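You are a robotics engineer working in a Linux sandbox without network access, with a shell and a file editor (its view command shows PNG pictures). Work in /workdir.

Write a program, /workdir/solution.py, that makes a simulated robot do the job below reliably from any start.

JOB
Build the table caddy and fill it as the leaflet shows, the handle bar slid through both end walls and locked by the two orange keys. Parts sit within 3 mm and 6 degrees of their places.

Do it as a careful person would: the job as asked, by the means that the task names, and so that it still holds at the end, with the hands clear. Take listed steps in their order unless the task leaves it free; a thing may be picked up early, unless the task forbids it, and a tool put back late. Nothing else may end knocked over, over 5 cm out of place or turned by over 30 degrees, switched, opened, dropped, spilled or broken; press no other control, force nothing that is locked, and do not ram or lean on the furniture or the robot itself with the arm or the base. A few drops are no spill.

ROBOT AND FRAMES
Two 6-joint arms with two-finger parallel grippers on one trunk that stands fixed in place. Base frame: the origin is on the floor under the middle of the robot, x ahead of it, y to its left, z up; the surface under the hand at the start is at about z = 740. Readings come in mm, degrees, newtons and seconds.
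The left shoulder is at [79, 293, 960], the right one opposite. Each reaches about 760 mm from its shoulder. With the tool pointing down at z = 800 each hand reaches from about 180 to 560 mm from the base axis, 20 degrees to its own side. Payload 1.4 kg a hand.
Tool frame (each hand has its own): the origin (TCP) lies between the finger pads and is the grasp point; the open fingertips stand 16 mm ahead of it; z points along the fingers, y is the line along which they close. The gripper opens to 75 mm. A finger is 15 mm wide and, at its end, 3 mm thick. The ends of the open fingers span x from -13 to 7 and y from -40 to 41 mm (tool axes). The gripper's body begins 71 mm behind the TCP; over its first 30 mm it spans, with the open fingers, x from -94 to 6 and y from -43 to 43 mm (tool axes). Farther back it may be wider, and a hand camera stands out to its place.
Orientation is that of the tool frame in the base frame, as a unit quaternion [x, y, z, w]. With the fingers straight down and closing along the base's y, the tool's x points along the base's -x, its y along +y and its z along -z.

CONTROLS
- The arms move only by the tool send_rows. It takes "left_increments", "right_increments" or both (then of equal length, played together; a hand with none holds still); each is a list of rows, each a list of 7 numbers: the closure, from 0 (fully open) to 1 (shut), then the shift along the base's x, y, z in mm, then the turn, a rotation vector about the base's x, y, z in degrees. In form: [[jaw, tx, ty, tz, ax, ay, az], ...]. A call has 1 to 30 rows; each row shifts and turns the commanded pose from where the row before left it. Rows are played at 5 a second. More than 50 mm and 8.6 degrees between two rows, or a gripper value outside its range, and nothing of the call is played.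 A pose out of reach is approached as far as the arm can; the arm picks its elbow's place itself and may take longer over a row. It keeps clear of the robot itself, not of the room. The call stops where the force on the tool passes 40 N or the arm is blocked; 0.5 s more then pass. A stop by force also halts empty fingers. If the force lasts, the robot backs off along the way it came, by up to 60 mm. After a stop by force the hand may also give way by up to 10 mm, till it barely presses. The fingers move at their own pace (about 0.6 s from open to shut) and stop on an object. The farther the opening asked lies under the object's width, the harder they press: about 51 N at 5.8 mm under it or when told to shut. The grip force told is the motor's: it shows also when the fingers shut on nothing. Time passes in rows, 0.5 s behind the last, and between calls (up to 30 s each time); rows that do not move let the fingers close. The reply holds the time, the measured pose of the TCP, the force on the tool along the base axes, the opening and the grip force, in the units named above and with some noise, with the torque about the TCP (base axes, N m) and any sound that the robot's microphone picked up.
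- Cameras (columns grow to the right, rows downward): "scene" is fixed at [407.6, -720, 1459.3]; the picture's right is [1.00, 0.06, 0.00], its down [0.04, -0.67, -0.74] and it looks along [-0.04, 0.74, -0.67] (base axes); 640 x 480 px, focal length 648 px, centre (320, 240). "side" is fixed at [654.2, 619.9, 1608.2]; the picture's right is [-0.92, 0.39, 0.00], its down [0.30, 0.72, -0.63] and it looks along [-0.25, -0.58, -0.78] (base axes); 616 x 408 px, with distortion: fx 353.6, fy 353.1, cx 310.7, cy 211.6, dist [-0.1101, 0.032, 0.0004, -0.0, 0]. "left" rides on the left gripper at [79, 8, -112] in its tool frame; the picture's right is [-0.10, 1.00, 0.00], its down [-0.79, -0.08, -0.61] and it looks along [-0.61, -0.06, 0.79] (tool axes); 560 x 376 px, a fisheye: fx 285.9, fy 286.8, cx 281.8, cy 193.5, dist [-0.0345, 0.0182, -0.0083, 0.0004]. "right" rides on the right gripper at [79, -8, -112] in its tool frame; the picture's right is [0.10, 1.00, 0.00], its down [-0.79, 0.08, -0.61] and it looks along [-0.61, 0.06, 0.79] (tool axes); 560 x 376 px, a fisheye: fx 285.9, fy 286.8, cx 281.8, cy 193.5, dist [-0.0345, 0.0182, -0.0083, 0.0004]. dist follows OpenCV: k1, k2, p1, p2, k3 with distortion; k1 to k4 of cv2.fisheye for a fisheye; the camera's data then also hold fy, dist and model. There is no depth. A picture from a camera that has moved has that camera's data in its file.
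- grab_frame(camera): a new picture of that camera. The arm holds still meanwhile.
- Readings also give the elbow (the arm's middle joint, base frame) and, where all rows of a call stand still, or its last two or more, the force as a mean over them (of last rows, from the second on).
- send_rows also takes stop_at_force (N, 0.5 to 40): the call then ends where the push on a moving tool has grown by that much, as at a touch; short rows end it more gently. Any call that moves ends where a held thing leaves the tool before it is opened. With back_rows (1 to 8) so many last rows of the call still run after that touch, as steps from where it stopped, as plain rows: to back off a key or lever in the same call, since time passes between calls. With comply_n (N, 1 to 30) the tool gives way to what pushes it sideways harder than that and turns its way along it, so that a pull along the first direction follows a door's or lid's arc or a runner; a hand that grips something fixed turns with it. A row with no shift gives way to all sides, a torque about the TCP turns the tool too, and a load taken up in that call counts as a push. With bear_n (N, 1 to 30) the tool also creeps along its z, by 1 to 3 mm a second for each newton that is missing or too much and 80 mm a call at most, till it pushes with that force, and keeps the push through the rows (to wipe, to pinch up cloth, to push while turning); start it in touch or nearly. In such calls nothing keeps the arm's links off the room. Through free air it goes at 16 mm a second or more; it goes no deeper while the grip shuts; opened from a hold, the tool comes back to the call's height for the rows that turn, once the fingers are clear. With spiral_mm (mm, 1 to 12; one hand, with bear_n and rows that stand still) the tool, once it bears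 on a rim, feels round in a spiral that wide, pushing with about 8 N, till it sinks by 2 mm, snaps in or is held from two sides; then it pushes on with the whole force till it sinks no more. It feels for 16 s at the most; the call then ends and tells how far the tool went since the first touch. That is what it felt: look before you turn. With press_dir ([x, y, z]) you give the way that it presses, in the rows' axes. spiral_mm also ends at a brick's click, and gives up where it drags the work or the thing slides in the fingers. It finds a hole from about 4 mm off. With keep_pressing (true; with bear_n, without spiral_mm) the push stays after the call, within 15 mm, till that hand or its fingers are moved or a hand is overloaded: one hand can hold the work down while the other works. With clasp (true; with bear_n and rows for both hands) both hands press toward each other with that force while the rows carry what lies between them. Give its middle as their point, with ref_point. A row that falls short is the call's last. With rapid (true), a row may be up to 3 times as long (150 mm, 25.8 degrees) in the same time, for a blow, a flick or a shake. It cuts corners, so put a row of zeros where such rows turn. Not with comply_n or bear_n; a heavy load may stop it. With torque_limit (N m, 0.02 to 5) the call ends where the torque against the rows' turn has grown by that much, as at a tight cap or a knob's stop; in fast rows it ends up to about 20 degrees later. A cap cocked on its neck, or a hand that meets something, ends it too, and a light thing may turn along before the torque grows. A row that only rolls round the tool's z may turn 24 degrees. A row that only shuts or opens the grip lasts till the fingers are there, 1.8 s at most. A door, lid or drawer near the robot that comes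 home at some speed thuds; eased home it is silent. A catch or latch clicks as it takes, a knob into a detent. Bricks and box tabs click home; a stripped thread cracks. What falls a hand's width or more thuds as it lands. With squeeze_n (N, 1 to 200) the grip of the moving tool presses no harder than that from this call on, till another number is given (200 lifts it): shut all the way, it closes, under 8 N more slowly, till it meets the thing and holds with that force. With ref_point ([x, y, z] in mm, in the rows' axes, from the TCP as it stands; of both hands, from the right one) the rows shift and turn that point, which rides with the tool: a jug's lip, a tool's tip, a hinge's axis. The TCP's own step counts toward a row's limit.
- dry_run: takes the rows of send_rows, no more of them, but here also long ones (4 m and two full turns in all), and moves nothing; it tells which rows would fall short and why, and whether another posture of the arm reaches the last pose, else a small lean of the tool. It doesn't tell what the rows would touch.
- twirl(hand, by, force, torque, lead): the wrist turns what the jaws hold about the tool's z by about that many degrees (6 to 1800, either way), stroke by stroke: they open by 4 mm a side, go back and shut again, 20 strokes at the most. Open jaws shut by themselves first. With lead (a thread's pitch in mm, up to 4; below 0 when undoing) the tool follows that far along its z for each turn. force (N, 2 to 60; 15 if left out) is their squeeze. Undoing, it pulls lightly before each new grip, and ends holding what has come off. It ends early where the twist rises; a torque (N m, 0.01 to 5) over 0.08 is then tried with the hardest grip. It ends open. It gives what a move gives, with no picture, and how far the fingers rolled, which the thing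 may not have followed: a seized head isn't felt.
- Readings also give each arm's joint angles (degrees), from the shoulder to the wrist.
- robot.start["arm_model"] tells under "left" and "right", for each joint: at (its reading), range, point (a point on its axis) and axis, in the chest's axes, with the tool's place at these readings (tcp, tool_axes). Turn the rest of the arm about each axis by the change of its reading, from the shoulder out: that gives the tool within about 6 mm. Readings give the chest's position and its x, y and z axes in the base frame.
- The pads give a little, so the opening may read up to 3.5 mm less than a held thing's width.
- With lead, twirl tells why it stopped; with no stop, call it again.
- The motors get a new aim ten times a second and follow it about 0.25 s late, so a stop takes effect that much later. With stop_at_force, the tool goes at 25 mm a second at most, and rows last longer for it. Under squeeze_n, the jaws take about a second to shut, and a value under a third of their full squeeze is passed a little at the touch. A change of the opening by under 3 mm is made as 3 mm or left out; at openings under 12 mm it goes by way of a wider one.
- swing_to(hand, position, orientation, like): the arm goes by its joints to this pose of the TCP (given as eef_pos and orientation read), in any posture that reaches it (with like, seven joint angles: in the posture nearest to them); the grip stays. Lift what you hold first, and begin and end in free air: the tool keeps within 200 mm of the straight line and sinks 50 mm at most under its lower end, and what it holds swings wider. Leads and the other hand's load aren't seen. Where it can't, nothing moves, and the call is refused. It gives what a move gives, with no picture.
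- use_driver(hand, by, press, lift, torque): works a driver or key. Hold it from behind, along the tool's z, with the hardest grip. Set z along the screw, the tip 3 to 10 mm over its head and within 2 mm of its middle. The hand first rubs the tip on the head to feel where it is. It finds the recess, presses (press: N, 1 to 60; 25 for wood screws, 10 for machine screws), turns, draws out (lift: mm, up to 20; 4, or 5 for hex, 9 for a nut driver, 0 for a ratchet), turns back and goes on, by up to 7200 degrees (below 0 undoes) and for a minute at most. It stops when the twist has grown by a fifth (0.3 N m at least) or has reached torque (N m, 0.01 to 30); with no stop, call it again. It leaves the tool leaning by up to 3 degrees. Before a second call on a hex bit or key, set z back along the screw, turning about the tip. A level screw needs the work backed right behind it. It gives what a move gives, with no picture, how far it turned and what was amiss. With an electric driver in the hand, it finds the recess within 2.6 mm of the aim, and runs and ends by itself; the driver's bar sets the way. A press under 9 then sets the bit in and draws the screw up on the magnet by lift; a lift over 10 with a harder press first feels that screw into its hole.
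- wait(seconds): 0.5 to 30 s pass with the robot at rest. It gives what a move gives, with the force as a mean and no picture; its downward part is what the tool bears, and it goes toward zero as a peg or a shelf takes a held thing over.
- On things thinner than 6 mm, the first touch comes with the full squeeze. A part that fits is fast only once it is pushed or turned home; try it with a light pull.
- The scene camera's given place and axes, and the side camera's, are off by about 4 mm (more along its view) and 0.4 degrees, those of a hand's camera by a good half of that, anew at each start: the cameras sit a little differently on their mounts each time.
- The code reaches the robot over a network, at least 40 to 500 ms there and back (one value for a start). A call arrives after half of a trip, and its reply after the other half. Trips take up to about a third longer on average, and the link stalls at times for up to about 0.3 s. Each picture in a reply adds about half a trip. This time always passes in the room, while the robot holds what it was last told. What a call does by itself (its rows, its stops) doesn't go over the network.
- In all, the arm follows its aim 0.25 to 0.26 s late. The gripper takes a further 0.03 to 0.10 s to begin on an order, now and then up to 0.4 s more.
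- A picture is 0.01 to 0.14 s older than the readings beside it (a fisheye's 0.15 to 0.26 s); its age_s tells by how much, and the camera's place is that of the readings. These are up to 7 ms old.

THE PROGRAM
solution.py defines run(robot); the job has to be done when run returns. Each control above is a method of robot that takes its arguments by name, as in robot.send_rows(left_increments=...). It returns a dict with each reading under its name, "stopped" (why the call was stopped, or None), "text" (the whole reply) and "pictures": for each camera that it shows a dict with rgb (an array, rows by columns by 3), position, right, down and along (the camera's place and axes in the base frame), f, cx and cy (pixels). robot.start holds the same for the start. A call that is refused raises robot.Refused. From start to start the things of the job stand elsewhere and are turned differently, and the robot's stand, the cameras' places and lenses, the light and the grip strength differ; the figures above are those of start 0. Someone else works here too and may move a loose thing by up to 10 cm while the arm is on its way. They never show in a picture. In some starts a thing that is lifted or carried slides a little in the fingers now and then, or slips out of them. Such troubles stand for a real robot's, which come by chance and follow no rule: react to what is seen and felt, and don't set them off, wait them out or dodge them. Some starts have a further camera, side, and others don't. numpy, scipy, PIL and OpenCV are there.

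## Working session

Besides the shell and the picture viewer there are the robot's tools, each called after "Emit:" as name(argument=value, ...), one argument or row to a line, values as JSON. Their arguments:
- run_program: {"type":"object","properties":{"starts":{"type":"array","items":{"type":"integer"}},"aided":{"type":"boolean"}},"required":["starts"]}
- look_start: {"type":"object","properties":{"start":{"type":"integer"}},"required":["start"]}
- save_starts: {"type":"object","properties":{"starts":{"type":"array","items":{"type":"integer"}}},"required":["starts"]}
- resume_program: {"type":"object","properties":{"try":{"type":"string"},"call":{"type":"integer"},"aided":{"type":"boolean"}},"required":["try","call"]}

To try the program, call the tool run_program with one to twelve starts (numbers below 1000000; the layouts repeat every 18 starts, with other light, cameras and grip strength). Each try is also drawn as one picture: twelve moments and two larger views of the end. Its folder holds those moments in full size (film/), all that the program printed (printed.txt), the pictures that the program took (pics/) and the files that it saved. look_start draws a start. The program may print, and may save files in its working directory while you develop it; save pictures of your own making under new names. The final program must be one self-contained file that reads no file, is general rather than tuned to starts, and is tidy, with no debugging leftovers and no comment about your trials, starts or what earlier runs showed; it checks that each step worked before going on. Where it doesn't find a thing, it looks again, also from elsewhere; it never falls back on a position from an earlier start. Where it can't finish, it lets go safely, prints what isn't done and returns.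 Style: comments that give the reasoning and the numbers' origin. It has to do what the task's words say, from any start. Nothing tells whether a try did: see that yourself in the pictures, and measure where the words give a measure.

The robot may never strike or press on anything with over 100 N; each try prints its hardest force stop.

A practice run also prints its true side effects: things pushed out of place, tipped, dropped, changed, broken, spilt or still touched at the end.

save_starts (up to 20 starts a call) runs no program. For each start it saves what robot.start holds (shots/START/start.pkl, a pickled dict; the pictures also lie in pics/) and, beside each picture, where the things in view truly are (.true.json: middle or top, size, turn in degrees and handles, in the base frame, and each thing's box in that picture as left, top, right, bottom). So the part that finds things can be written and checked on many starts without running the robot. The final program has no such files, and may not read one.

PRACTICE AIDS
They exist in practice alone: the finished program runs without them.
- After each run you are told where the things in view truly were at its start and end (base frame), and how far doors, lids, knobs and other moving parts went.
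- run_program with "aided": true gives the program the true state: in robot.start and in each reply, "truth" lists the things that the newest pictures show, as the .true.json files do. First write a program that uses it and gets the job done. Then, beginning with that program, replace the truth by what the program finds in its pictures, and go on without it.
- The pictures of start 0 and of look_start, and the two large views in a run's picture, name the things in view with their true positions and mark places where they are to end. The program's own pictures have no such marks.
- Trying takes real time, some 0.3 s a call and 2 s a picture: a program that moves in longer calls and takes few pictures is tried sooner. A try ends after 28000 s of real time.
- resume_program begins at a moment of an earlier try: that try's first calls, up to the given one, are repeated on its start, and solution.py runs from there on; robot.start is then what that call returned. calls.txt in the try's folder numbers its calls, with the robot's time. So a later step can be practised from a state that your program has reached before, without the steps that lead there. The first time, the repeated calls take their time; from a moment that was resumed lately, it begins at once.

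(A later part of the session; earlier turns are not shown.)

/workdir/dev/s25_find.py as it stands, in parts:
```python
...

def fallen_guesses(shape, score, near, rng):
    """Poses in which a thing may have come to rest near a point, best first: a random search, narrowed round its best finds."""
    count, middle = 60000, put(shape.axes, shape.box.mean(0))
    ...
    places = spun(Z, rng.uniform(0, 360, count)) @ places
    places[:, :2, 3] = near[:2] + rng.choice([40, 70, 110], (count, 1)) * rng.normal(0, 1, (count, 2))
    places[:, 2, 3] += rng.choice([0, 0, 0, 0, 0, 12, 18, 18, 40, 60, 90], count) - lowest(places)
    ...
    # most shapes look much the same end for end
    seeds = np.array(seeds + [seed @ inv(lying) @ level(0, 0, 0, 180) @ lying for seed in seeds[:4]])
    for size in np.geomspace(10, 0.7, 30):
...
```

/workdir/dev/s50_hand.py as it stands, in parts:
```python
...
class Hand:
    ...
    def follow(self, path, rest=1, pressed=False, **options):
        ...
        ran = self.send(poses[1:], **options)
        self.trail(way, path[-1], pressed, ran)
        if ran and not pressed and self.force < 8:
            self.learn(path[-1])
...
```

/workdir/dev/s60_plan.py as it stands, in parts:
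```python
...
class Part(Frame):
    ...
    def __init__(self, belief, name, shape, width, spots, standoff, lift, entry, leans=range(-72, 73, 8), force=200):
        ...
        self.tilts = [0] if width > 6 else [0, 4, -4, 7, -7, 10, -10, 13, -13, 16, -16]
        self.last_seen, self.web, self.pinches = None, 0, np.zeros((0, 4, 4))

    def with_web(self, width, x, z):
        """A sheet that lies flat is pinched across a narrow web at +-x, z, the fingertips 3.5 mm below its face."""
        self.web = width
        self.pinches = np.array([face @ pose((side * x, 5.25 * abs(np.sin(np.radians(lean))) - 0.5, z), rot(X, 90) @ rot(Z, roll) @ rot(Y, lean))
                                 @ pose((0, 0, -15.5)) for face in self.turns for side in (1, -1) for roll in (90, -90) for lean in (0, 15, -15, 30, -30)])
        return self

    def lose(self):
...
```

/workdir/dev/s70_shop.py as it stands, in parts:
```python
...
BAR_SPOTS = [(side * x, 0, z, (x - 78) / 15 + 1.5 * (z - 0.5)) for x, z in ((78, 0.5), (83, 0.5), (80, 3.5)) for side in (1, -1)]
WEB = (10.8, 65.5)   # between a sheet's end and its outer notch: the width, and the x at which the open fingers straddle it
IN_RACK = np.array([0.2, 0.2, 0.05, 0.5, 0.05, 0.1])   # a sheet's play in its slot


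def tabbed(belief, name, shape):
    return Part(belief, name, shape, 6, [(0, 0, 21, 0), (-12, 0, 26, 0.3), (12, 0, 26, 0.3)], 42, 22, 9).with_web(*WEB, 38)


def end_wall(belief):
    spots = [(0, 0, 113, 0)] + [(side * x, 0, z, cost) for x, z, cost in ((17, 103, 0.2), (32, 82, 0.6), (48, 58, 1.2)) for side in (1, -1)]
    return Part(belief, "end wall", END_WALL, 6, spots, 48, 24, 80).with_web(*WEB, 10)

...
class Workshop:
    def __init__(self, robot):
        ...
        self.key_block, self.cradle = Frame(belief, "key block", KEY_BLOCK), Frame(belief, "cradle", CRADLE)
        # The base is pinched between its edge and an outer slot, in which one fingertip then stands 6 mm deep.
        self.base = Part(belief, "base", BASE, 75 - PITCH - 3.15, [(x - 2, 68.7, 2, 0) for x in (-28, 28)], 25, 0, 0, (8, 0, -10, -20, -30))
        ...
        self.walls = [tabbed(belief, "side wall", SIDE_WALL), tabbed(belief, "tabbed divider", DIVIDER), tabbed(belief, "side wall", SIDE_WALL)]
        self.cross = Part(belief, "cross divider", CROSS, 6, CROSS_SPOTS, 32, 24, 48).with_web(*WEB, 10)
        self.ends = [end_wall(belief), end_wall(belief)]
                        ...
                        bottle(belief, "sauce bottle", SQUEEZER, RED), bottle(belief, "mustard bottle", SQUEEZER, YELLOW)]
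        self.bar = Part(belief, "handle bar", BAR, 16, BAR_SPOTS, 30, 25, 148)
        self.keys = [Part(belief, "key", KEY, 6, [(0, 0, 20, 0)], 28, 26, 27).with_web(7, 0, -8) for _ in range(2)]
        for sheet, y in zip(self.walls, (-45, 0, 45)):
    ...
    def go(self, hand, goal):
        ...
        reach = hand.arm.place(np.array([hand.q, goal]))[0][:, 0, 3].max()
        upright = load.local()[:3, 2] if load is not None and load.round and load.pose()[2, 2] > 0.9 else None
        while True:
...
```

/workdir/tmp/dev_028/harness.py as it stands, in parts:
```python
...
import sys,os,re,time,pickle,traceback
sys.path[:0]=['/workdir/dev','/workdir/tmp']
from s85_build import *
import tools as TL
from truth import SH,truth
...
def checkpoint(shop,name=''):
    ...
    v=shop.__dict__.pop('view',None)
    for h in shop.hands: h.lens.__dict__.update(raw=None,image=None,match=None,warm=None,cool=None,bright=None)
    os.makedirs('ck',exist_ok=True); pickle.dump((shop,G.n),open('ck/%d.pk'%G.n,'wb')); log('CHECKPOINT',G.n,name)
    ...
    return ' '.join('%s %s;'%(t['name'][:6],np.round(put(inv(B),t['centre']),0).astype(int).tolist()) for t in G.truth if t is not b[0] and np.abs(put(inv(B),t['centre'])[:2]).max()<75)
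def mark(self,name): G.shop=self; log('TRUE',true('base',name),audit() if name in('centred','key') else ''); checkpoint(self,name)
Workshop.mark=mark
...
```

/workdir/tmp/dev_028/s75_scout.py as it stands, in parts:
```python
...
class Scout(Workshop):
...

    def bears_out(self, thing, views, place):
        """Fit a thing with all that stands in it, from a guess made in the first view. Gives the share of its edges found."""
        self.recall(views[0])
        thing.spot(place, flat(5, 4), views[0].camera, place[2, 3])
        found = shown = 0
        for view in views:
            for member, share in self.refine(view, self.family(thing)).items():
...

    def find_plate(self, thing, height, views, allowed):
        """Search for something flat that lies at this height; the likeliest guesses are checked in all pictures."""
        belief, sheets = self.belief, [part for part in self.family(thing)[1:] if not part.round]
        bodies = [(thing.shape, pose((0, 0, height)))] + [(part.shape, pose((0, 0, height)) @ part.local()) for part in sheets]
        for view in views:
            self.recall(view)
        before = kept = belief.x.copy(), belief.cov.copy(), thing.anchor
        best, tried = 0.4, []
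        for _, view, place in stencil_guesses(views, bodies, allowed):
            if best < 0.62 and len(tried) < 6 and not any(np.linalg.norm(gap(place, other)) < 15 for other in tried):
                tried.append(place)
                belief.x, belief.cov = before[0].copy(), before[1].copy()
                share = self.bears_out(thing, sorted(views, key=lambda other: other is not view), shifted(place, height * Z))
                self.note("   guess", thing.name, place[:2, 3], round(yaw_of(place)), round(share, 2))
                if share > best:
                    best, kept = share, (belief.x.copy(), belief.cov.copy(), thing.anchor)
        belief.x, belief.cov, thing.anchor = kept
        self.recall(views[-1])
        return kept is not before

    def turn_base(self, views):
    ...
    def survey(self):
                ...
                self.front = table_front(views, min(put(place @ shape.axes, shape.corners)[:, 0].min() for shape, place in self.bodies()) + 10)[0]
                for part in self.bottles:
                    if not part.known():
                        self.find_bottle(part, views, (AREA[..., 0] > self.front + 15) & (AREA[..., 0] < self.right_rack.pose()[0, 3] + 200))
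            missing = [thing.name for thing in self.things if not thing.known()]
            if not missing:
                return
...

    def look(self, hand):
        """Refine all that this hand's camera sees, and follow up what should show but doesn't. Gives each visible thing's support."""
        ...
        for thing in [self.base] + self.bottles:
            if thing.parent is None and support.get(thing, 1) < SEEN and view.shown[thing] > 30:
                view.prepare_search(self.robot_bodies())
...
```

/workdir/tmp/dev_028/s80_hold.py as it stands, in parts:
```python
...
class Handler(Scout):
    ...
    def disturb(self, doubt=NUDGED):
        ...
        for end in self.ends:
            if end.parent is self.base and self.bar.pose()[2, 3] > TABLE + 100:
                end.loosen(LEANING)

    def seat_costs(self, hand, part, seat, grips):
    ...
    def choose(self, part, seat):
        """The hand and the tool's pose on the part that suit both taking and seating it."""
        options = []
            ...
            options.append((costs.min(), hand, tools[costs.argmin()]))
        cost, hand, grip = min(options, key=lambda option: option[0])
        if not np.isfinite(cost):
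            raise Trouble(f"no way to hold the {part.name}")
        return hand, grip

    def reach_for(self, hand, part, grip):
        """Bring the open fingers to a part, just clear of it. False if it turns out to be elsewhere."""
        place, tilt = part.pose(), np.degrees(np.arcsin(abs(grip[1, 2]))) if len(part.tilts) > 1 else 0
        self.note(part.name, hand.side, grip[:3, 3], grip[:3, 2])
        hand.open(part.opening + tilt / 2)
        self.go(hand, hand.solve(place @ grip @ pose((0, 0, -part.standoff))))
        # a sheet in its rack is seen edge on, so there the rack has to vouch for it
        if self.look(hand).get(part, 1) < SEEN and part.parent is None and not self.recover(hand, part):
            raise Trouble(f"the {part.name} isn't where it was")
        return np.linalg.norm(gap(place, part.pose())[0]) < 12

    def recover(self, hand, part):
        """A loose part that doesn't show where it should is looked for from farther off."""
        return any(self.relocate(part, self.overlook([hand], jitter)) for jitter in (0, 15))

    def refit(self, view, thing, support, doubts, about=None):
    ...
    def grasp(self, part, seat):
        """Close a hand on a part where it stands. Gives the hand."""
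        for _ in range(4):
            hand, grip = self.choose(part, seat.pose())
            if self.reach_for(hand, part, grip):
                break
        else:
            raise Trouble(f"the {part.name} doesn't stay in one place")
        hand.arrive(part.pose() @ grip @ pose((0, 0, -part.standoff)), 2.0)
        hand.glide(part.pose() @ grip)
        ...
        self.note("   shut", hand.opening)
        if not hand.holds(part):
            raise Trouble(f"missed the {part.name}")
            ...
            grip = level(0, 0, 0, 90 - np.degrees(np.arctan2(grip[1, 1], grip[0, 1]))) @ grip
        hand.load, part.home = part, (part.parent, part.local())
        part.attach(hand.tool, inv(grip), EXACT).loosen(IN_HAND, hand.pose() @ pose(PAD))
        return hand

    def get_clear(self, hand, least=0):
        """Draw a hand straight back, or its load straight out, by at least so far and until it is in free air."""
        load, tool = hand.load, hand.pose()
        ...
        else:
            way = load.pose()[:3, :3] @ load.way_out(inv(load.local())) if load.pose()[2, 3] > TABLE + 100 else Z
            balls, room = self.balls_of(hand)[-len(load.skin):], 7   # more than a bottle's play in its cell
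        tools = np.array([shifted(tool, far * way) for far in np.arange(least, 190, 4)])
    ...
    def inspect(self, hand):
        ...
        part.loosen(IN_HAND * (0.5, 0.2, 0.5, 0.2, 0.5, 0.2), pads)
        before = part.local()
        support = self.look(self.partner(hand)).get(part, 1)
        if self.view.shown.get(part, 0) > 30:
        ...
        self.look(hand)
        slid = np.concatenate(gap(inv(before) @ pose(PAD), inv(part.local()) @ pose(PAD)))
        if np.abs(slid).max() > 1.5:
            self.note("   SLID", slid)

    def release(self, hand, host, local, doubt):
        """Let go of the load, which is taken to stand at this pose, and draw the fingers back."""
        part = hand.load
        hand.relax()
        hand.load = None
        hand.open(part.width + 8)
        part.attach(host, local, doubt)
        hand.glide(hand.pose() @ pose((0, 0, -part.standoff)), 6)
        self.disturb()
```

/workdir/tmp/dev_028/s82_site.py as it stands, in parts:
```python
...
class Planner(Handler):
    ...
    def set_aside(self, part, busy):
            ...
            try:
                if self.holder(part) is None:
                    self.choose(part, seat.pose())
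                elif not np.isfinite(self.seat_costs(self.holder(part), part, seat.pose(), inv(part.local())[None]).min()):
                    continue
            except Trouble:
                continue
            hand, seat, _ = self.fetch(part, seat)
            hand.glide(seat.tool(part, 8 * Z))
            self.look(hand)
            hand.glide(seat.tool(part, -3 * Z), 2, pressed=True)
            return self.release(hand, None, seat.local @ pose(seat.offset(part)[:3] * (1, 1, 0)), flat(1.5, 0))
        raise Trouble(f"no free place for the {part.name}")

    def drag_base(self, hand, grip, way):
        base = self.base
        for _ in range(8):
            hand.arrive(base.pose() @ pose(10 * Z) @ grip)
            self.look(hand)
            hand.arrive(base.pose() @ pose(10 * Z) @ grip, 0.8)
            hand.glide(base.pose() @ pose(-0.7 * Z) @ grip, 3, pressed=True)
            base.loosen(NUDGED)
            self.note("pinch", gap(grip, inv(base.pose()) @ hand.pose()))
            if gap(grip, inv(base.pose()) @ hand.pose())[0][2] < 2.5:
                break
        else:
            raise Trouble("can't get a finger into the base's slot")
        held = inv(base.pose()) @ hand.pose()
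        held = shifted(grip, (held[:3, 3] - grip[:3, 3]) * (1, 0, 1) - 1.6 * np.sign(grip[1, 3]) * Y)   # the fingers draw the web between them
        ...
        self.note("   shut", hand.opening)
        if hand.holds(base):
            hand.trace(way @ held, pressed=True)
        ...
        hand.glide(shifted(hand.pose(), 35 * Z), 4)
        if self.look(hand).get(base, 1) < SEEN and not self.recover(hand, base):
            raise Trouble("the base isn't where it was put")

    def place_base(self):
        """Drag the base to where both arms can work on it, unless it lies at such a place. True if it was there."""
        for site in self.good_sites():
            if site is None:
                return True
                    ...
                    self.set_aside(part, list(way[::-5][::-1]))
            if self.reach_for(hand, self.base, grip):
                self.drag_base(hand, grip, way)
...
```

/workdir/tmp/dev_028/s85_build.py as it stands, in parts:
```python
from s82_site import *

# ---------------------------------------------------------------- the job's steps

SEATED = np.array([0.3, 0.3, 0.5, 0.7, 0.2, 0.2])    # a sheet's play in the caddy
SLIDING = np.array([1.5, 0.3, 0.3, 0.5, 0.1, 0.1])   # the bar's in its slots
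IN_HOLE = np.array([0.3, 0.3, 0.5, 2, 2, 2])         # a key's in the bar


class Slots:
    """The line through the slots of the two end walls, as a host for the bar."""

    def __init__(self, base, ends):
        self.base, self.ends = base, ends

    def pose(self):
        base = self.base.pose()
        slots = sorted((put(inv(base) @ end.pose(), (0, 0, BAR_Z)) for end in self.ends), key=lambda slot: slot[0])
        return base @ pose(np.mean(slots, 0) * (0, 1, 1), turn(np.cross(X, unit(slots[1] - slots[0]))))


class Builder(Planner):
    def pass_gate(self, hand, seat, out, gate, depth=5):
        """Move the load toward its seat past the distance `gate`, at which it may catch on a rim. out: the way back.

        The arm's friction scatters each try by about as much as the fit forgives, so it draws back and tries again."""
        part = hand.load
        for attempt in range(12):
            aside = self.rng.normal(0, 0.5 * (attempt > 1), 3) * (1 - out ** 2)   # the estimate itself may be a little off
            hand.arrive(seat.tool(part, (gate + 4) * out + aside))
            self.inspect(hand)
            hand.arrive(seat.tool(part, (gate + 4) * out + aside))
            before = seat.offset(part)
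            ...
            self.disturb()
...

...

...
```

```bash
cd /workdir; cat > tmp/e1.py <<'EOF'
import sys; sys.path.insert(0,'/workdir/tmp')
from ed import sub
# ---- s60
sub('s60_plan.py',
'''        self.last_seen, self.web, self.pinches = None, 0, np.zeros((0, 4, 4))

    def with_web(self, width, x, z):
        """A sheet that lies flat is pinched across a narrow web at +-x, z, the fingertips 3.5 mm below its face."""
        self.web = width
        self.pinches = np.array([face @ pose((side * x, 5.25 * abs(np.sin(np.radians(lean))) - 0.5, z), rot(X, 90) @ rot(Z, roll) @ rot(Y, lean))
                                 @ pose((0, 0, -15.5)) for face in self.turns for side in (1, -1) for roll in (90, -90) for lean in (0, 15, -15, 30, -30)])
        return self
''','''        self.taken_from = self.last_seen = None

    def with_web(self, width, opening, spots, yaw=90):
        """A part that lies flat is pinched across a narrow web at one of these spots of its outline, the fingertips 3.5 mm below its face."""
        self.web, self.web_opening = width, opening
        self.pinches = np.array([self.shape.axes @ pose(r=rot(Y, face)) @ level(side * x, y, 5.25 * abs(np.sin(np.radians(lean))) - 0.5, yaw + roll)
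                                 @ pose((0, 0, 0), DOWN @ rot(Y, lean)) @ pose((0, 0, -15.5)) for face in (0, 180) for x, y in spots
                                 for side in {1, -1 if x else 1} for roll in (0, 180) for lean in (0, 15, -15, 30, -30)])
        return self

    def upright(self):
        return self.pose()[2, 2] > 0.95
''')
# ---- s70
sub('s70_shop.py',
'''WEB = (10.8, 65.5)   # between a sheet's end and its outer notch: the width, and the x at which the open fingers straddle it
''','',
'''def tabbed(belief, name, shape):
    return Part(belief, name, shape, 6, [(0, 0, 21, 0), (-12, 0, 26, 0.3), (12, 0, 26, 0.3)], 42, 22, 9).with_web(*WEB, 38)
''','''def notched(part, height):
    """The web between a sheet's end and its outer notch is 10.8 mm wide; opened to 15 mm, a finger is in the notch's middle."""
    return part.with_web(10.8, 15, [(65.5, height)])


def tabbed(belief, name, shape):
    return notched(Part(belief, name, shape, 6, [(0, 0, 21, 0), (-12, 0, 26, 0.3), (12, 0, 26, 0.3)], 42, 22, 9), 38)
''',
'''    return Part(belief, "end wall", END_WALL, 6, spots, 48, 24, 80).with_web(*WEB, 10)''',
'''    return notched(Part(belief, "end wall", END_WALL, 6, spots, 48, 24, 80), 10)''',
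'''Part(belief, "cross divider", CROSS, 6, CROSS_SPOTS, 32, 24, 48).with_web(*WEB, 10)''',
'''notched(Part(belief, "cross divider", CROSS, 6, CROSS_SPOTS, 32, 24, 48), 10)''',
'''BAR_SPOTS, 30, 25, 148)''','''BAR_SPOTS, 30, 25, 148).with_web(16, 28, [(0, 0), (40, 0), (75, 0)], 0)''',
'''.with_web(7, 0, -8)''','''.with_web(7, 19, [(0, -8)])''',
'''load.round and load.pose()[2, 2] > 0.9 else None''','''load.round and load.upright() else None''')
# ---- s75
sub('s75_scout.py',
'''    def bears_out(self, thing, views, place):
        """Fit a thing with all that stands in it, from a guess made in the first view. Gives the share of its edges found."""
        self.recall(views[0])
        thing.spot(place, flat(5, 4), views[0].camera, place[2, 3])
        found = shown = 0
''','''    def bears_out(self, thing, views):
        """Fit a thing with all that stands in it. Gives the share of its edges found."""
        found = shown = 0
''',
'''    def find_plate(self, thing, height, views, allowed):
        """Search for something flat that lies at this height; the likeliest guesses are checked in all pictures."""
        belief, sheets = self.belief, [part for part in self.family(thing)[1:] if not part.round]
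        bodies = [(thing.shape, pose((0, 0, height)))] + [(part.shape, pose((0, 0, height)) @ part.local()) for part in sheets]
        for view in views:
            self.recall(view)
        before = kept = belief.x.copy(), belief.cov.copy(), thing.anchor
        best, tried = 0.4, []
        for _, view, place in stencil_guesses(views, bodies, allowed):
            if best < 0.62 and len(tried) < 6 and not any(np.linalg.norm(gap(place, other)) < 15 for other in tried):
                tried.append(place)
                belief.x, belief.cov = before[0].copy(), before[1].copy()
                share = self.bears_out(thing, sorted(views, key=lambda other: other is not view), shifted(place, height * Z))
                self.note("   guess", thing.name, place[:2, 3], round(yaw_of(place)), round(share, 2))
                if share > best:
                    best, kept = share, (belief.x.copy(), belief.cov.copy(), thing.anchor)
        belief.x, belief.cov, thing.anchor = kept
        self.recall(views[-1])
        return kept is not before
''','''    def try_guesses(self, thing, views, guesses):
        """Check the first few guesses in all pictures and keep the best, if it is good enough.

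        A guess is a pose, with the view that shows it level there, or with None if it may lie anyhow."""
        belief = self.belief
        before = kept = belief.x.copy(), belief.cov.copy(), thing.anchor
        best, tried = 0.4, []
        for view, place in guesses:
            if best < 0.62 and len(tried) < 8 and not any(np.linalg.norm(gap(place, other)) < 15 for other in tried):
                tried.append(place)
                belief.x, belief.cov = before[0].copy(), before[1].copy()
                if view is None:
                    thing.attach(None, place, free(3, 3))
                else:
                    self.recall(view)
                    thing.spot(place, flat(5, 4), view.camera, place[2, 3])
                share = self.bears_out(thing, sorted(views, key=lambda other: (other is not view, np.linalg.norm(gap(other.pose, place)[0]))))
                self.note("   guess", thing.name, place[:3, 3], round(yaw_of(place)), round(share, 2))
                if share > best:
                    best, kept = share, (belief.x.copy(), belief.cov.copy(), thing.anchor)
        belief.x, belief.cov, thing.anchor = kept
        self.recall(views[-1])
        return kept is not before

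    def find_plate(self, thing, height, views, allowed):
        """Search for something flat that lies at this height."""
        sheets = [part for part in self.family(thing)[1:] if not part.round]
        bodies = [(thing.shape, pose((0, 0, height)))] + [(part.shape, pose((0, 0, height)) @ part.local()) for part in sheets]
        for view in views:
            self.recall(view)
        return self.try_guesses(thing, views, [(view, shifted(place, height * Z)) for _, view, place in stencil_guesses(views, bodies, allowed)])
''',
'''    def look(self, hand):''','''    def find_fallen(self, part, views):
        """Search for a part that may lie anyhow near where it was last seen. It may also have stayed there, or dropped back."""
        for view in views:
            self.recall(view)
        known = self.bodies([part])
        score = (lambda places: bottle_scores(views, part.shape, places, known)) if part.round else plate_scorer(views, part.shape, known)
        likely = [place for place in (part.last_seen, part.taken_from) if place is not None]
        guesses = fallen_guesses(part.shape, score, likely, self.rng)
        self.note("   fallen", [(round(value, 2), place[:3, 3]) for value, place in guesses[:6]])
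        if not part.round:
            # the bar is the same on both faces, and its grips are reckoned from above
            places = [place @ pose(r=rot(X, 180 * (part is self.bar and place[2, 2] < 0))) for _, place in guesses]
            return self.try_guesses(part, views, [(None, place) for place in places])
        value, place = guesses[0]
        if value < 0.3:
            return False
        if place[2, 2] > 0.98:
            part.attach(None, pose(put(place, 50 * Z) - 50 * Z), flat(3, 0) + (0, 0, 2, 0, 0, 0))
        else:
            across = unit(np.cross(Z, place[:3, 2]))
            part.attach(None, pose(place[:3, 3], np.c_[np.cross(across, place[:3, 2]), across, place[:3, 2]]), free(3, 3) * (1, 1, 1, 1, 1, 0))
        for view in views:
            self.refine(view, [part])
        return True

    def recover(self, thing):
        """Look for a part that was dropped or isn't where it should be, from all lookouts and again from others."""
        moved = thing.known() and thing in (self.base, self.bar, *self.bottles) and thing.upright()
        if thing.known():
            thing.last_seen = thing.pose()
        for jitter in (0, 10, 15):
            views = self.overlook([hand for hand in self.hands if hand.load is None], jitter)
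            self.keep(views)   # dev
            if (moved and self.relocate(thing, views)) or (thing is not self.base and self.find_fallen(thing, views)):
                return
        raise Trouble(f"can't find the {thing.name}")

    def look(self, hand):''',
'''            if thing.parent is None and support.get(thing, 1) < SEEN and view.shown[thing] > 30:''',
'''            if thing.parent is None and support.get(thing, 1) < SEEN and view.shown[thing] > 30 and thing.upright():''')
# ---- s25
sub('s25_find.py',
'''def fallen_guesses(shape, score, near, rng):
    """Poses in which a thing may have come to rest near a point, best first: a random search, narrowed round its best finds."""''',
'''def fallen_guesses(shape, score, likely, rng):
    """Poses in which a thing may have come to rest, best first: a random search near the first likely one, narrowed round its best finds."""''',
'''near[:2] + rng''','''put(likely[0], middle)[:2] + rng''',
'''for seed in seeds[:4]])''','''for seed in seeds[:4]] + [place @ pose(middle) for place in likely])''')
# ---- s80
sub('s80_hold.py',
'''            if end.parent is self.base and self.bar.pose()[2, 3] > TABLE + 100:
                end.loosen(LEANING)
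''','''            if self.threaded(end):
                end.loosen(LEANING)

    def threaded(self, end):
        """Whether the bar is in this end wall's slot, or just before it."""
        if end.parent is not self.base or not self.bar.known():
            return False
        return np.all(np.abs(put(inv(self.bar.pose()) @ end.pose(), (0, 0, BAR_Z))) < (100, 8, 8))
''',
'''        """The hand and the tool's pose on the part that suit both taking and seating it."""''',
'''        """The cost, the hand and the tool's pose on the part that best suit both taking and seating it."""''',
'''        cost, hand, grip = min(options, key=lambda option: option[0])
        if not np.isfinite(cost):
            raise Trouble(f"no way to hold the {part.name}")
        return hand, grip

    def reach_for(self, hand, part, grip):
        """Bring the open fingers to a part, just clear of it. False if it turns out to be elsewhere."""
        place, tilt = part.pose(), np.degrees(np.arcsin(abs(grip[1, 2]))) if len(part.tilts) > 1 else 0
        self.note(part.name, hand.side, grip[:3, 3], grip[:3, 2])
        hand.open(part.opening + tilt / 2)
        self.go(hand, hand.solve(place @ grip @ pose((0, 0, -part.standoff))))
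        # a sheet in its rack is seen edge on, so there the rack has to vouch for it
        if self.look(hand).get(part, 1) < SEEN and part.parent is None and not self.recover(hand, part):
            raise Trouble(f"the {part.name} isn't where it was")
        return np.linalg.norm(gap(place, part.pose())[0]) < 12

    def recover(self, hand, part):
        """A loose part that doesn't show where it should is looked for from farther off."""
        return any(self.relocate(part, self.overlook([hand], jitter)) for jitter in (0, 15))
''','''        return min(options, key=lambda option: option[0])

    def can_seat(self, part, seat):
        """Whether a part can go to its seat without a change of grip, from where it is or as it is held."""
        hand = self.holder(part)
        if hand is None:
            return np.isfinite(self.choose(part, seat.pose())[0])
        return hand.span == part.width and np.isfinite(self.seat_costs(hand, part, seat.pose(), inv(part.local())[None]).min())

    def reach_for(self, hand, part, grip, opening, wary):
        """Bring the open fingers to a part, just clear of it. False if it turns out to be elsewhere.

        wary: a loose part has to show in the picture, else it is searched for. A sheet in its rack is seen edge on; the rack vouches for it."""
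        place = part.pose()
        self.note(part.name, hand.side, grip[:3, 3], grip[:3, 2])
        hand.open(opening)
        self.go(hand, hand.solve(place @ grip @ pose((0, 0, -part.standoff))))
        if self.look(hand).get(part, 1) < SEEN and part.parent is None and wary:
            self.recover(part)
            return False
        return np.linalg.norm(gap(place, part.pose())[0]) < 12
''',
'''        for _ in range(4):
            hand, grip = self.choose(part, seat.pose())
            if self.reach_for(hand, part, grip):
                break
        else:
            raise Trouble(f"the {part.name} doesn't stay in one place")
        hand.arrive(''','''        for attempt in range(4):
            cost, hand, grip = self.choose(part, seat.pose())
            if not np.isfinite(cost):
                raise Trouble(f"no way to hold the {part.name}")
            tilt = 0 if len(part.tilts) == 1 else np.degrees(np.arcsin(abs(grip[1, 2])))
            if self.reach_for(hand, part, grip, part.opening + tilt / 2, attempt == 0):
                part.taken_from = part.pose()
                self.close_on(hand, part, grip)
                return hand
        raise Trouble(f"the {part.name} doesn't stay in one place")

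    def close_on(self, hand, part, grip):
        """Put the open fingers round a part and shut them."""
        hand.arrive(''',
'''        if not hand.holds(part):''','''        if not hand.holds(part.width):''',
'''        hand.load, part.home = part, (part.parent, part.local())
        part.attach(hand.tool, inv(grip), EXACT).loosen(IN_HAND, hand.pose() @ pose(PAD))
        return hand
''','''        hand.load, hand.span = part, part.width
        part.attach(hand.tool, inv(grip), EXACT).loosen(IN_HAND, hand.pose() @ pose(PAD))

    def straddle(self, hand, part, grip):
        """Lower the fingertips on both sides of a flat part's web. A finger has little room in a slot, so this may take some tries."""
        normal = part.shape.axes[:3, 2]
        up = -np.sign(normal @ grip[:3, 2]) * normal
        for _ in range(8):
            hand.arrive(part.pose() @ pose(7.5 * up) @ grip)
            self.look(hand)
            hand.arrive(part.pose() @ pose(7.5 * up) @ grip, 0.8)
            hand.glide(part.pose() @ pose(-3.2 * up) @ grip, 3, pressed=True)
            part.loosen(NUDGED if part is self.base else free(0.7, 0.7))
            self.note("pinch", gap(grip, inv(part.pose()) @ hand.pose()))
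            if gap(grip, inv(part.pose()) @ hand.pose())[0] @ up < 0:
                return
        raise Trouble(f"can't get the fingers round the {part.name}")
''',
'''        """Draw a hand straight back, or its load straight out, by at least so far and until it is in free air."""''',
'''        """Draw a hand straight back, or its load up (the bar out of its slots), by at least so far and until it is in free air."""''',
'''            way = load.pose()[:3, :3] @ load.way_out(inv(load.local())) if load.pose()[2, 3] > TABLE + 100 else Z
''','''            way = load.pose()[:3, :3] @ load.way_out(inv(load.local())) if load is self.bar and any(map(self.threaded, self.ends)) else Z
''',
'''        before = part.local()
''','''        before = part.local()   # dev
''',
'''        slid = np.concatenate(gap(inv(before) @ pose(PAD), inv(part.local()) @ pose(PAD)))
        if np.abs(slid).max() > 1.5:
''','''        slid = np.concatenate(gap(inv(before) @ pose(PAD), inv(part.local()) @ pose(PAD)))   # dev
        if np.abs(slid).max() > 1.5:   # dev
''',
'''        part = hand.load
        hand.relax()
        hand.load = None
        hand.open(part.width + 8)
''','''        part = hand.load
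        if not part.round:   # a bottle isn't pressed down, and would be shifted by it
            hand.relax()
        hand.load = None
        hand.open(hand.span + 8)
''')
# ---- s82
sub('s82_site.py',
'''            try:
                if self.holder(part) is None:
                    self.choose(part, seat.pose())
                elif not np.isfinite(self.seat_costs(self.holder(part), part, seat.pose(), inv(part.local())[None]).min()):
                    continue
            except Trouble:
                continue
            hand, seat, _ = self.fetch(part, seat)
            hand.glide(seat.tool(part, 8 * Z))
            self.look(hand)
            hand.glide(seat.tool(part, -3 * Z), 2, pressed=True)
            return self.release(hand, None, seat.local @ pose(seat.offset(part)[:3] * (1, 1, 0)), flat(1.5, 0))
''','''            if self.can_seat(part, seat):
                hand, seat, _ = self.fetch(part, seat)
                hand.glide(seat.tool(part, 8 * Z))
                self.look(hand)
                hand.glide(seat.tool(part, -2 * Z), 2, pressed=True)
                hand.relax()
                return self.release(hand, None, seat.local @ pose(seat.offset(part)[:3] * (1, 1, 0)), flat(1.5, 0))
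''',
'''        for _ in range(8):
            hand.arrive(base.pose() @ pose(10 * Z) @ grip)
            self.look(hand)
            hand.arrive(base.pose() @ pose(10 * Z) @ grip, 0.8)
            hand.glide(base.pose() @ pose(-0.7 * Z) @ grip, 3, pressed=True)
            base.loosen(NUDGED)
            self.note("pinch", gap(grip, inv(base.pose()) @ hand.pose()))
            if gap(grip, inv(base.pose()) @ hand.pose())[0][2] < 2.5:
                break
        else:
            raise Trouble("can't get a finger into the base's slot")
''','''        self.straddle(hand, base, grip)
''',
'''hand.holds(base):''','''hand.holds(base.width):''',
'''        if self.look(hand).get(base, 1) < SEEN and not self.recover(hand, base):
            raise Trouble("the base isn't where it was put")
''','''        if self.look(hand).get(base, 1) < SEEN:
            self.recover(base)
''',
'''        for site in self.good_sites():
''','''        for part in self.bottles:
            if self.holder(part) or not part.upright():
                self.set_aside(part, [self.base.pose()])
        for site in self.good_sites():
''',
'''            if self.reach_for(hand, self.base, grip):''','''            if self.reach_for(hand, self.base, grip, self.base.opening, True):''')
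sub('s70_shop.py','''in which one fingertip then stands 6 mm deep.''','''in which one fingertip then stands 3.5 mm deep or more.''')
sub('s50_hand.py','''        self.trail(way, path[-1], pressed, ran)
''','''        self.trail(way, path[-1], pressed, ran)
''')
open('/workdir/dev/s83_salvage.py','w').write('''from s82_site import *

# ---------------------------------------------------------------- parts that have fallen

AWAY = pose((0, 0, -55))   # a hand this much farther back than its standoff is clear of the other one


class Salvager(Planner):
    def grip_costs(self, hand, part, seat):
        return self.seat_costs(hand, part, seat.pose(), part.grips).min(1) + part.grip_costs

    def choose_pinch(self, part, seat):
        """The hand and its pose on a part that lies flat. The other hand has to be able to seat the part."""
        place, options = part.pose(), []
        leans = 1 - np.abs(part.pinches[:, :3, 2] @ part.shape.axes[:3, 2])
        for hand in self.hands:
            costs = station_costs(hand, part, place @ part.pinches, 30 * Z, self.obstacles([part], place[0, 3] + 80), part.web_opening) + 15 * leans
            options.append((costs.min() + self.grip_costs(self.partner(hand), part, seat).min() / 2, hand, part.pinches[costs.argmin()]))
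        cost, hand, grip = min(options, key=lambda option: option[0])
        if not np.isfinite(cost):
            raise Trouble(f"no way to pick up the {part.name} as it lies")
        return hand, grip

    def pick_up(self, part, seat):
        """Pinch a part that lies flat, and lift it."""
        for attempt in range(4):
            hand, grip = self.choose_pinch(part, seat)
            if self.reach_for(hand, part, grip, part.web_opening, attempt == 0):
                break
        else:
            raise Trouble(f"the {part.name} doesn't stay in one place")
        self.straddle(hand, part, grip)
        part.taken_from = part.pose()
        hand.shut()
        self.note("   shut", hand.opening)
        if not hand.holds(part.web):
            raise Trouble(f"missed the {part.name}")
        hand.load, hand.span = part, part.web
        part.attach(hand.tool, inv(hand.pose()) @ part.pose(), EXACT)
        self.get_clear(hand, 30)
        self.sight_load(hand)

    def sight_load(self, hand):
        """A pinched part may sag. Its face is toward the hand's own camera."""
        part, pads = hand.load, hand.pose() @ pose(PAD)
        part.loosen(free(1.5, 2), pads)
        support = self.look(hand).get(part, 1)
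        self.refit(self.view, part, support, [free(2, 8), free(3, 25)], pads)

    def plan_hand_over(self, giver, seat, count=8000):
        """Angles for the giver and a grip for its partner, by which that can take over the load and seat it; best first."""
        part, taker, rng = giver.load, self.partner(giver), self.rng
        costs, bodies = self.grip_costs(taker, part, seat), self.obstacles([part])
        which = rng.choice(np.argsort(costs)[:np.clip(np.isfinite(costs).sum(), 1, 16)], count)
        grips = part.turns[rng.integers(len(part.turns), size=count)] @ part.grips[which]
        tools = nudges(np.c_[rng.uniform((280, -120, 920), (450, 120, 1060), (count, 3)), np.zeros((count, 3))])
        tools[:, :3, :3] = Rotation.random(count, rng).as_matrix()
        tools = tools[giver.chain.margin(giver.solve(tools)).min(1) > 8]
        which, grips = which[:len(tools)], grips[:len(tools)]
        taking, back = tools @ part.local() @ grips, pose((0, 0, -part.standoff))
        giving, taking = giver.solve([tools, tools @ back]), taker.solve([taking, taking @ back, taking @ back @ AWAY])
        costs = costs[which] + strain(giver, giving).max(0) + strain(taker, taking).max(0)
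        options, held, empty = [], self.balls_of(giver), hand_balls(part.opening)
        for i in np.argsort(costs)[:min(150, np.isfinite(costs).sum())]:
            (first, radii), (second, their_radii) = giver.balls(giving[0, i], hand_balls(giver.span)), taker.balls(taking[:, i], empty)
            fingers, rest = between(first, radii, second, their_radii).min(), between(first[:, radii > 15], radii[radii > 15], second, their_radii).min()
            clear = between(*self.swept(giver, giving[0, i]), second[-1], their_radii)
            room = min(arm_room(giver, giving[:, i], held, bodies).min(), arm_room(taker, taking[:, i], empty, bodies).min())
            if fingers > 5 and rest > 22 and clear > 32 and room > 20:
                options.append((costs[i] + 10 / fingers + 30 / rest + 30 / room, giving[0, i], grips[i]))
        return [option[1:] for option in sorted(options, key=lambda option: option[0])]

    def hand_over(self, giver, seat):
        """Pass the load to the other hand, which takes it as it would from its rack."""
        part, taker = giver.load, self.partner(giver)
        options = self.plan_hand_over(giver, seat)
        if not options:
            raise Trouble(f"no way to pass the {part.name} to the other hand")
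        q, grip = options[0]
        self.note("hand over", giver.side, q, grip[:3, 3], grip[:3, 2], len(options))
        self.go(giver, q)
        self.sight_load(giver)
        taker.open(part.opening + 8)
        self.go(taker, taker.solve(part.pose() @ grip @ pose((0, 0, -part.standoff)) @ AWAY))
        self.look(taker)
        self.close_on(taker, part, grip)
        giver.load = None
        giver.open(giver.span + 4.5)
        giver.glide(giver.pose() @ pose((0, 0, -part.standoff)), 4, pressed=True)
        part.loosen(2 * IN_HAND, taker.pose() @ pose(PAD))
        self.go(giver, REST)

    def bring(self, part, seat):
        """As fetch, but by way of another grip if the part lies or is held so that it can't go straight to its seat."""
        if not self.can_seat(part, seat):
            if part.round:
                self.set_aside(part, [self.base.pose()])
            else:
                if self.holder(part) is None:
                    self.pick_up(part, seat)
                self.hand_over(self.holder(part), seat)
        return self.fetch(part, seat)
''')
# ---- s85
s=open('/workdir/dev/s85_build.py').read()
s=s.replace('from s82_site import','from s83_salvage import').replace('class Builder(Planner)','class Builder(Salvager)').replace('self.fetch(','self.bring(')
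s=s[:s.index('    def persist(')]+'''    def regroup(self):
        """After trouble: get both hands clear, draw the empty ones back, and find what was dropped."""
        for hand in self.hands:
            self.get_clear(hand)
        for hand in self.hands:
            if hand.load is None:
                self.go(hand, REST)
        for part, _ in self.steps():
            if part.last_seen is not None and not part.known():
                for thing in (self.base, self.bar, *self.bottles):   # it may have hit something loose
                    if thing.known() and thing.parent is None:
                        thing.loosen(flat(3, 2 * (not thing.round)))
                self.recover(part)

    def persist(self, step, *arguments):
        """Do a step; after trouble, start it afresh."""
        for attempt in range(7):
            try:
                if attempt:
                    self.regroup()
                return step(*arguments)
            except (Trouble, self.robot.Refused, np.linalg.LinAlgError) as trouble:
                reason = str(trouble)
                self.note("TROUBLE", trouble)
        raise Trouble(reason)

    def build(self):
        self.persist(self.survey)
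        self.mark("survey")
        if not any(self.persist(self.place_base) for _ in range(5)):
            raise Trouble("can't bring the base to a good place")
        self.mark("base")
        while self.todo:
            self.persist(self.fit, *self.todo[0])
            self.mark(self.todo[0][0].name)
            del self.todo[0]

    def put_down(self, hand):
        """Leave a load on a free place on the table, or else on whatever lies right below it."""
        try:
            self.set_aside(hand.load, [self.base.pose()])
        except Trouble:
            if hand.load is not None:
                hand.glide(shifted(hand.pose(), (TABLE - hand.pose()[2, 3] + 20) * Z), 4, pressed=True, stop_at_force=15)
                hand.load = None

    def withdraw(self):
        """End with both hands empty and clear of everything."""
        for hand in self.hands:
            self.get_clear(hand)
            if hand.load is not None:
                self.put_down(hand)
                self.get_clear(hand)
        for hand in self.hands:
            self.go(hand, REST)


def run(robot):
    builder = Builder(robot)
    try:
        builder.build()
        print("The caddy is built and filled.")
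    except Trouble as trouble:
        print(f"Stopped: {trouble}. Not done: {', '.join(part.name for part, _ in builder.todo)}.")
    for _ in range(3):
        try:
            return builder.withdraw()
        except (Trouble, robot.Refused) as trouble:
            print(f"While drawing back: {trouble}.")
'''
open('/workdir/dev/s85_build.py','w').write(s)
sub('s85_build.py',
'''class Builder(Salvager):
''','''class Builder(Salvager):
    def __init__(self, robot):
        super().__init__(robot)
        self.todo = self.steps()

''',
'''            before = seat.offset(part)
''','''            before = seat.offset(part)   # dev
''',
'''    def check(self, part, seat):
        """Look from both hands whether a part that was let go sits at its place."""
''','''    def measure(self, part, seat):
        """Look from both hands how far from its seat a part is that was let go."""
''',
'''        offset = seat.offset(part)
        self.note("checked", part.name, offset)
''','''        self.note("checked", part.name, seat.offset(part))
        return seat.offset(part)

    def check(self, part, seat):
        offset = self.measure(part, seat)
''',
'''    def fit_bottle(self, part, seat):
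        """A bottle has 4 mm of play in its cell, so it is centred just above the floor. If it were pressed on it, the wrist would skid."""
''','''    def set_down(self, hand, seat):
        """A bottle has 4 mm of play in its cell, so it is centred just above the floor. If it were pressed on it, the wrist would skid."""
        part = hand.load
        for height in (1.2, 1.5, 2, 2.5, 3, 3):
            hand.glide(seat.tool(part, height * Z), 2)
            self.note("down", seat.offset(part))
            if np.linalg.norm(seat.offset(part)[:2]) < 0.9:
                break
        self.release(hand, seat.host, seat.local @ pose(seat.offset(part)[:3] * (1, 1, 0)), flat(1.5, 0))

    def fit_bottle(self, part, seat):
        """In the hand a bottle's tilt is hard to see. Once it stands, its cap tells its place well, and it is shifted by what is left."""
''',
'''        for height in (1.2, 1.5, 2, 2.5, 3, 3):
            hand.glide(seat.tool(part, height * Z), 2)
            self.note("down", seat.offset(part))
            if np.linalg.norm(seat.offset(part)[:2]) < 0.9:
                break
        self.release(hand, seat.host, seat.local @ pose(seat.offset(part)[:3] * (1, 1, 0)), flat(0.8, 0))
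        self.check(part, seat)
''','''        self.set_down(hand, seat)
        for good_enough in (1.4, 1.7, 2.0):
            if np.linalg.norm(self.measure(part, seat)[:2]) < good_enough:
                return
            self.note("TRIM")
            hand = self.grasp(part, seat)
            seat = Seat(self.base, level(*seat.local[:3, 3], yaw_of(inv(self.base.pose()) @ part.pose())))
            hand.glide(shifted(hand.pose(), 4 * Z), 2)
            self.set_down(hand, seat)
        self.check(part, seat)
''',
'''        self.bar.loosen(SLIDING * 0.5)
        self.check(part, seat)
''','''        self.bar.loosen(SLIDING * 0.5)
        self.check(part, seat)
        if all(key.parent is self.bar for key in self.keys):
            self.centre_bar(part, seat)
''',
'''    def centre_bar(self):
        """Leaning walls let the locked bar sit up to 3.3 mm off the middle. It is pushed back by a key."""
        key = self.keys[-1]
''','''    def centre_bar(self, key, seat):
        """Leaning walls let the locked bar sit up to 3.3 mm off the middle. It is pushed back by a key."""
''',
'''            seat = Seat(self.bar, key.anchor)
''','')
EOF
python tmp/e1.py
python - <<'EOF'
import re
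p='/workdir/tmp/fake.py'; s=open(p).read()
s=s.replace("self.opening=(S.target.width-1 if self.closure==1 else WIDE*(1-self.closure)); return True","self.opening=((S.width or S.target.width)-1 if self.closure==1 else WIDE*(1-self.closure)) if self.load is None else self.opening; return True")
s=s.replace("def reach_for(self,hand,part,grip): S.target=part; return _rf(self,hand,part,grip)","def reach_for(self,hand,part,grip,*a):\n    S.target=part; S.width=part.web if sys._getframe(1).f_code.co_name=='pick_up' else None; return _rf(self,hand,part,grip,*a)\n_co=Handler.close_on\ndef close_on(self,hand,part,grip): S.width=None; return _co(self,hand,part,grip)\nHandler.close_on=close_on")
s=s.replace("try: w.build(); res='ok'","try: w.build(); w.withdraw(); res='ok'")
open(p,'w').write(s)
p='/workdir/dev/harness.py'; s=open(p).read()
s=s.replace("from s85_build import *","from s85_build import *\nimport s85_build as B")
s=s.replace("audit() if name in('centred','key') else ''","audit() if name=='key' else ''")
s+='''
def keep(self,views):
    """pictures for offline work on fallen parts"""
    checkpoint(self,'views')
    pickle.dump(([dict(pic=v.source,readings={k:x for k,x in v.readings.items() if k not in('pictures','truth')},name=[k for k,c in self.cameras.items() if c is v.camera][0]) for v in views],G.truth),open('ck/views%d.pk'%G.n,'wb'))
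    log('TRUTH',true(*[t.name for t in self.things if not t.known()]))
Workshop.keep=keep
_init=View.__init__
def init(self,picture): _init(self,picture); self.source=picture
View.__init__=init
'''
s=s.replace("raw=None,image=None,","source=None,raw=None,image=None,")
open(p,'w').write(s)
EOF
export OMP_NUM_THREADS=1; (python tmp/fake.py 0 3 > tmp/f1.txt 2>&1 &) ; python tmp/fake.py 13 10; sleep 5; cat tmp/f1.txt
```

```text
start 13 ok cpu 96 robot 724 views 210 283 263 275 197 228 242 288 214 285 226 157 245 192
     after survey move base right [393.  38.] 75
start 10 ok cpu 57 robot 660 views 264 309 253 225 221 226 272 252 228 267 229 262 183 226
start 0 ok cpu 66 robot 672 views 285 258 253 229 268 289 254 284 206 280 216 262 198 194
start 3 ok cpu 67 robot 702 views 308 254 287 227 219 224 243 202 256 244 193 184 286 191
     after survey move base left [375.  92.] -60
```

```bash
cd /workdir; cat > tmp/fk2.py <<'EOF'
"""fallen parts in the kinematic stand-in: python tmp/fk2.py layout seed steps..."""
import sys; sys.path[:0]=['/workdir/dev','/workdir/tmp']
from fake import *
import copy
s,seed=int(sys.argv[1]),int(sys.argv[2])
w=make(s); w.survey()
while not w.place_base(): pass
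rng=np.random.default_rng(seed)
for k,(part,local) in enumerate(w.steps()):
    if str(k) in sys.argv[3:]:
      home=part.pose()
      for rep in range(2):
        for h in w.hands: h.load=None; setq(h,REST)
        for t in range(2000):
            at=home[:2,3]+rng.random()*(w.base.pose()[:2,3]-home[:2,3])+rng.normal(0,40+t/10,2)
            lying=pose(r=rot(Y,90)) if part.round else inv(part.shape.axes)
            place=level(*at,0,rng.uniform(0,360))@lying@pose(-put(part.shape.axes,part.shape.box.mean(0)))
            place[2,3]+=TABLE-put(place@part.shape.axes,part.shape.corners)[:,2].min()
            if room_at(place,part.skin,w.obstacles([part]))[0]>0.5 and at[0]>w.front+20: break
        part.attach(None,place,free(1,1)); S.out=[]; t0=time.time(); S.rows=0
        try: w.fit(part,local); res='ok'
        except Trouble as e: res='FAILED %s'%e
        print(s,k,part.name,np.round(at),'base',np.round(w.base.pose()[:2,3]),res,'cpu %.0f robot %.0f'%(time.time()-t0,S.rows/5),flush=True)
        for o in dict.fromkeys(S.out): print('    ',o[:150],flush=True)
    for h in w.hands: h.load=None
    if part in w.keys: part.attach(w.bar,level(np.sign(local[0,3])*KEY_X,0,3,90),SEATED)
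    else: part.attach(w.base,local,SEATED)
EOF
export OMP_NUM_THREADS=1; (python tmp/fk2.py 0 1 0 3 4 6 8 10 11 > tmp/f1.txt 2>&1 &) ; python tmp/fk2.py 3 1 1 3 5 7 9 10 11; sleep 15; cat tmp/f1.txt
```

```text
3 1 tabbed divider [459. 204.] base [375.  92.] ok cpu 3 robot 73
3 1 tabbed divider [483. 188.] base [375.  92.] ok cpu 3 robot 70
3 3 cross divider [ 349. -140.] base [375.  92.] ok cpu 3 robot 74
3 3 cross divider [492.  43.] base [375.  92.] ok cpu 9 robot 77
3 5 pepper shaker [363. 209.] base [375.  92.] FAILED no free place for the pepper shaker cpu 1 robot 0
3 5 pepper shaker [336. 382.] base [375.  92.] ok cpu 5 robot 46
3 7 mustard bottle [443. 210.] base [375.  92.] ok cpu 3 robot 46
3 7 mustard bottle [460. 181.] base [375.  92.] ok cpu 3 robot 44
3 9 end wall [563.  49.] base [375.  92.] ok cpu 3 robot 81
3 9 end wall [549. 105.] base [375.  92.] ok cpu 4 robot 84
3 10 handle bar [338. -18.] base [375.  92.] ok cpu 8 robot 89
     TOUCH  right cradle 0.3 glide close_on
3 10 handle bar [357. -73.] base [375.  92.] FAILED no way to pass the handle bar to the other hand cpu 2 robot 19
3 11 key [ 410. -168.] base [375.  92.] ok cpu 3 robot 81
3 11 key [ 430. -223.] base [375.  92.] FAILED no way to pick up the key as it lies cpu 0 robot 0
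0 0 side wall [333. 221.] base [450.  62.] ok cpu 3 robot 74
0 0 side wall [287. 161.] base [450.  62.] ok cpu 3 robot 69
0 3 cross divider [302.  99.] base [450.  62.] ok cpu 4 robot 78
0 3 cross divider [258. -83.] base [450.  62.] ok cpu 19 robot 78
0 4 salt shaker [345. 123.] base [450.  62.] ok cpu 7 robot 47
0 4 salt shaker [323. 390.] base [450.  62.] FAILED no free place for the salt shaker cpu 0 robot 0
0 6 sauce bottle [241. -20.] base [450.  62.] ok cpu 2 robot 45
0 6 sauce bottle [315. -16.] base [450.  62.] FAILED no free place for the sauce bottle cpu 0 robot 0
```

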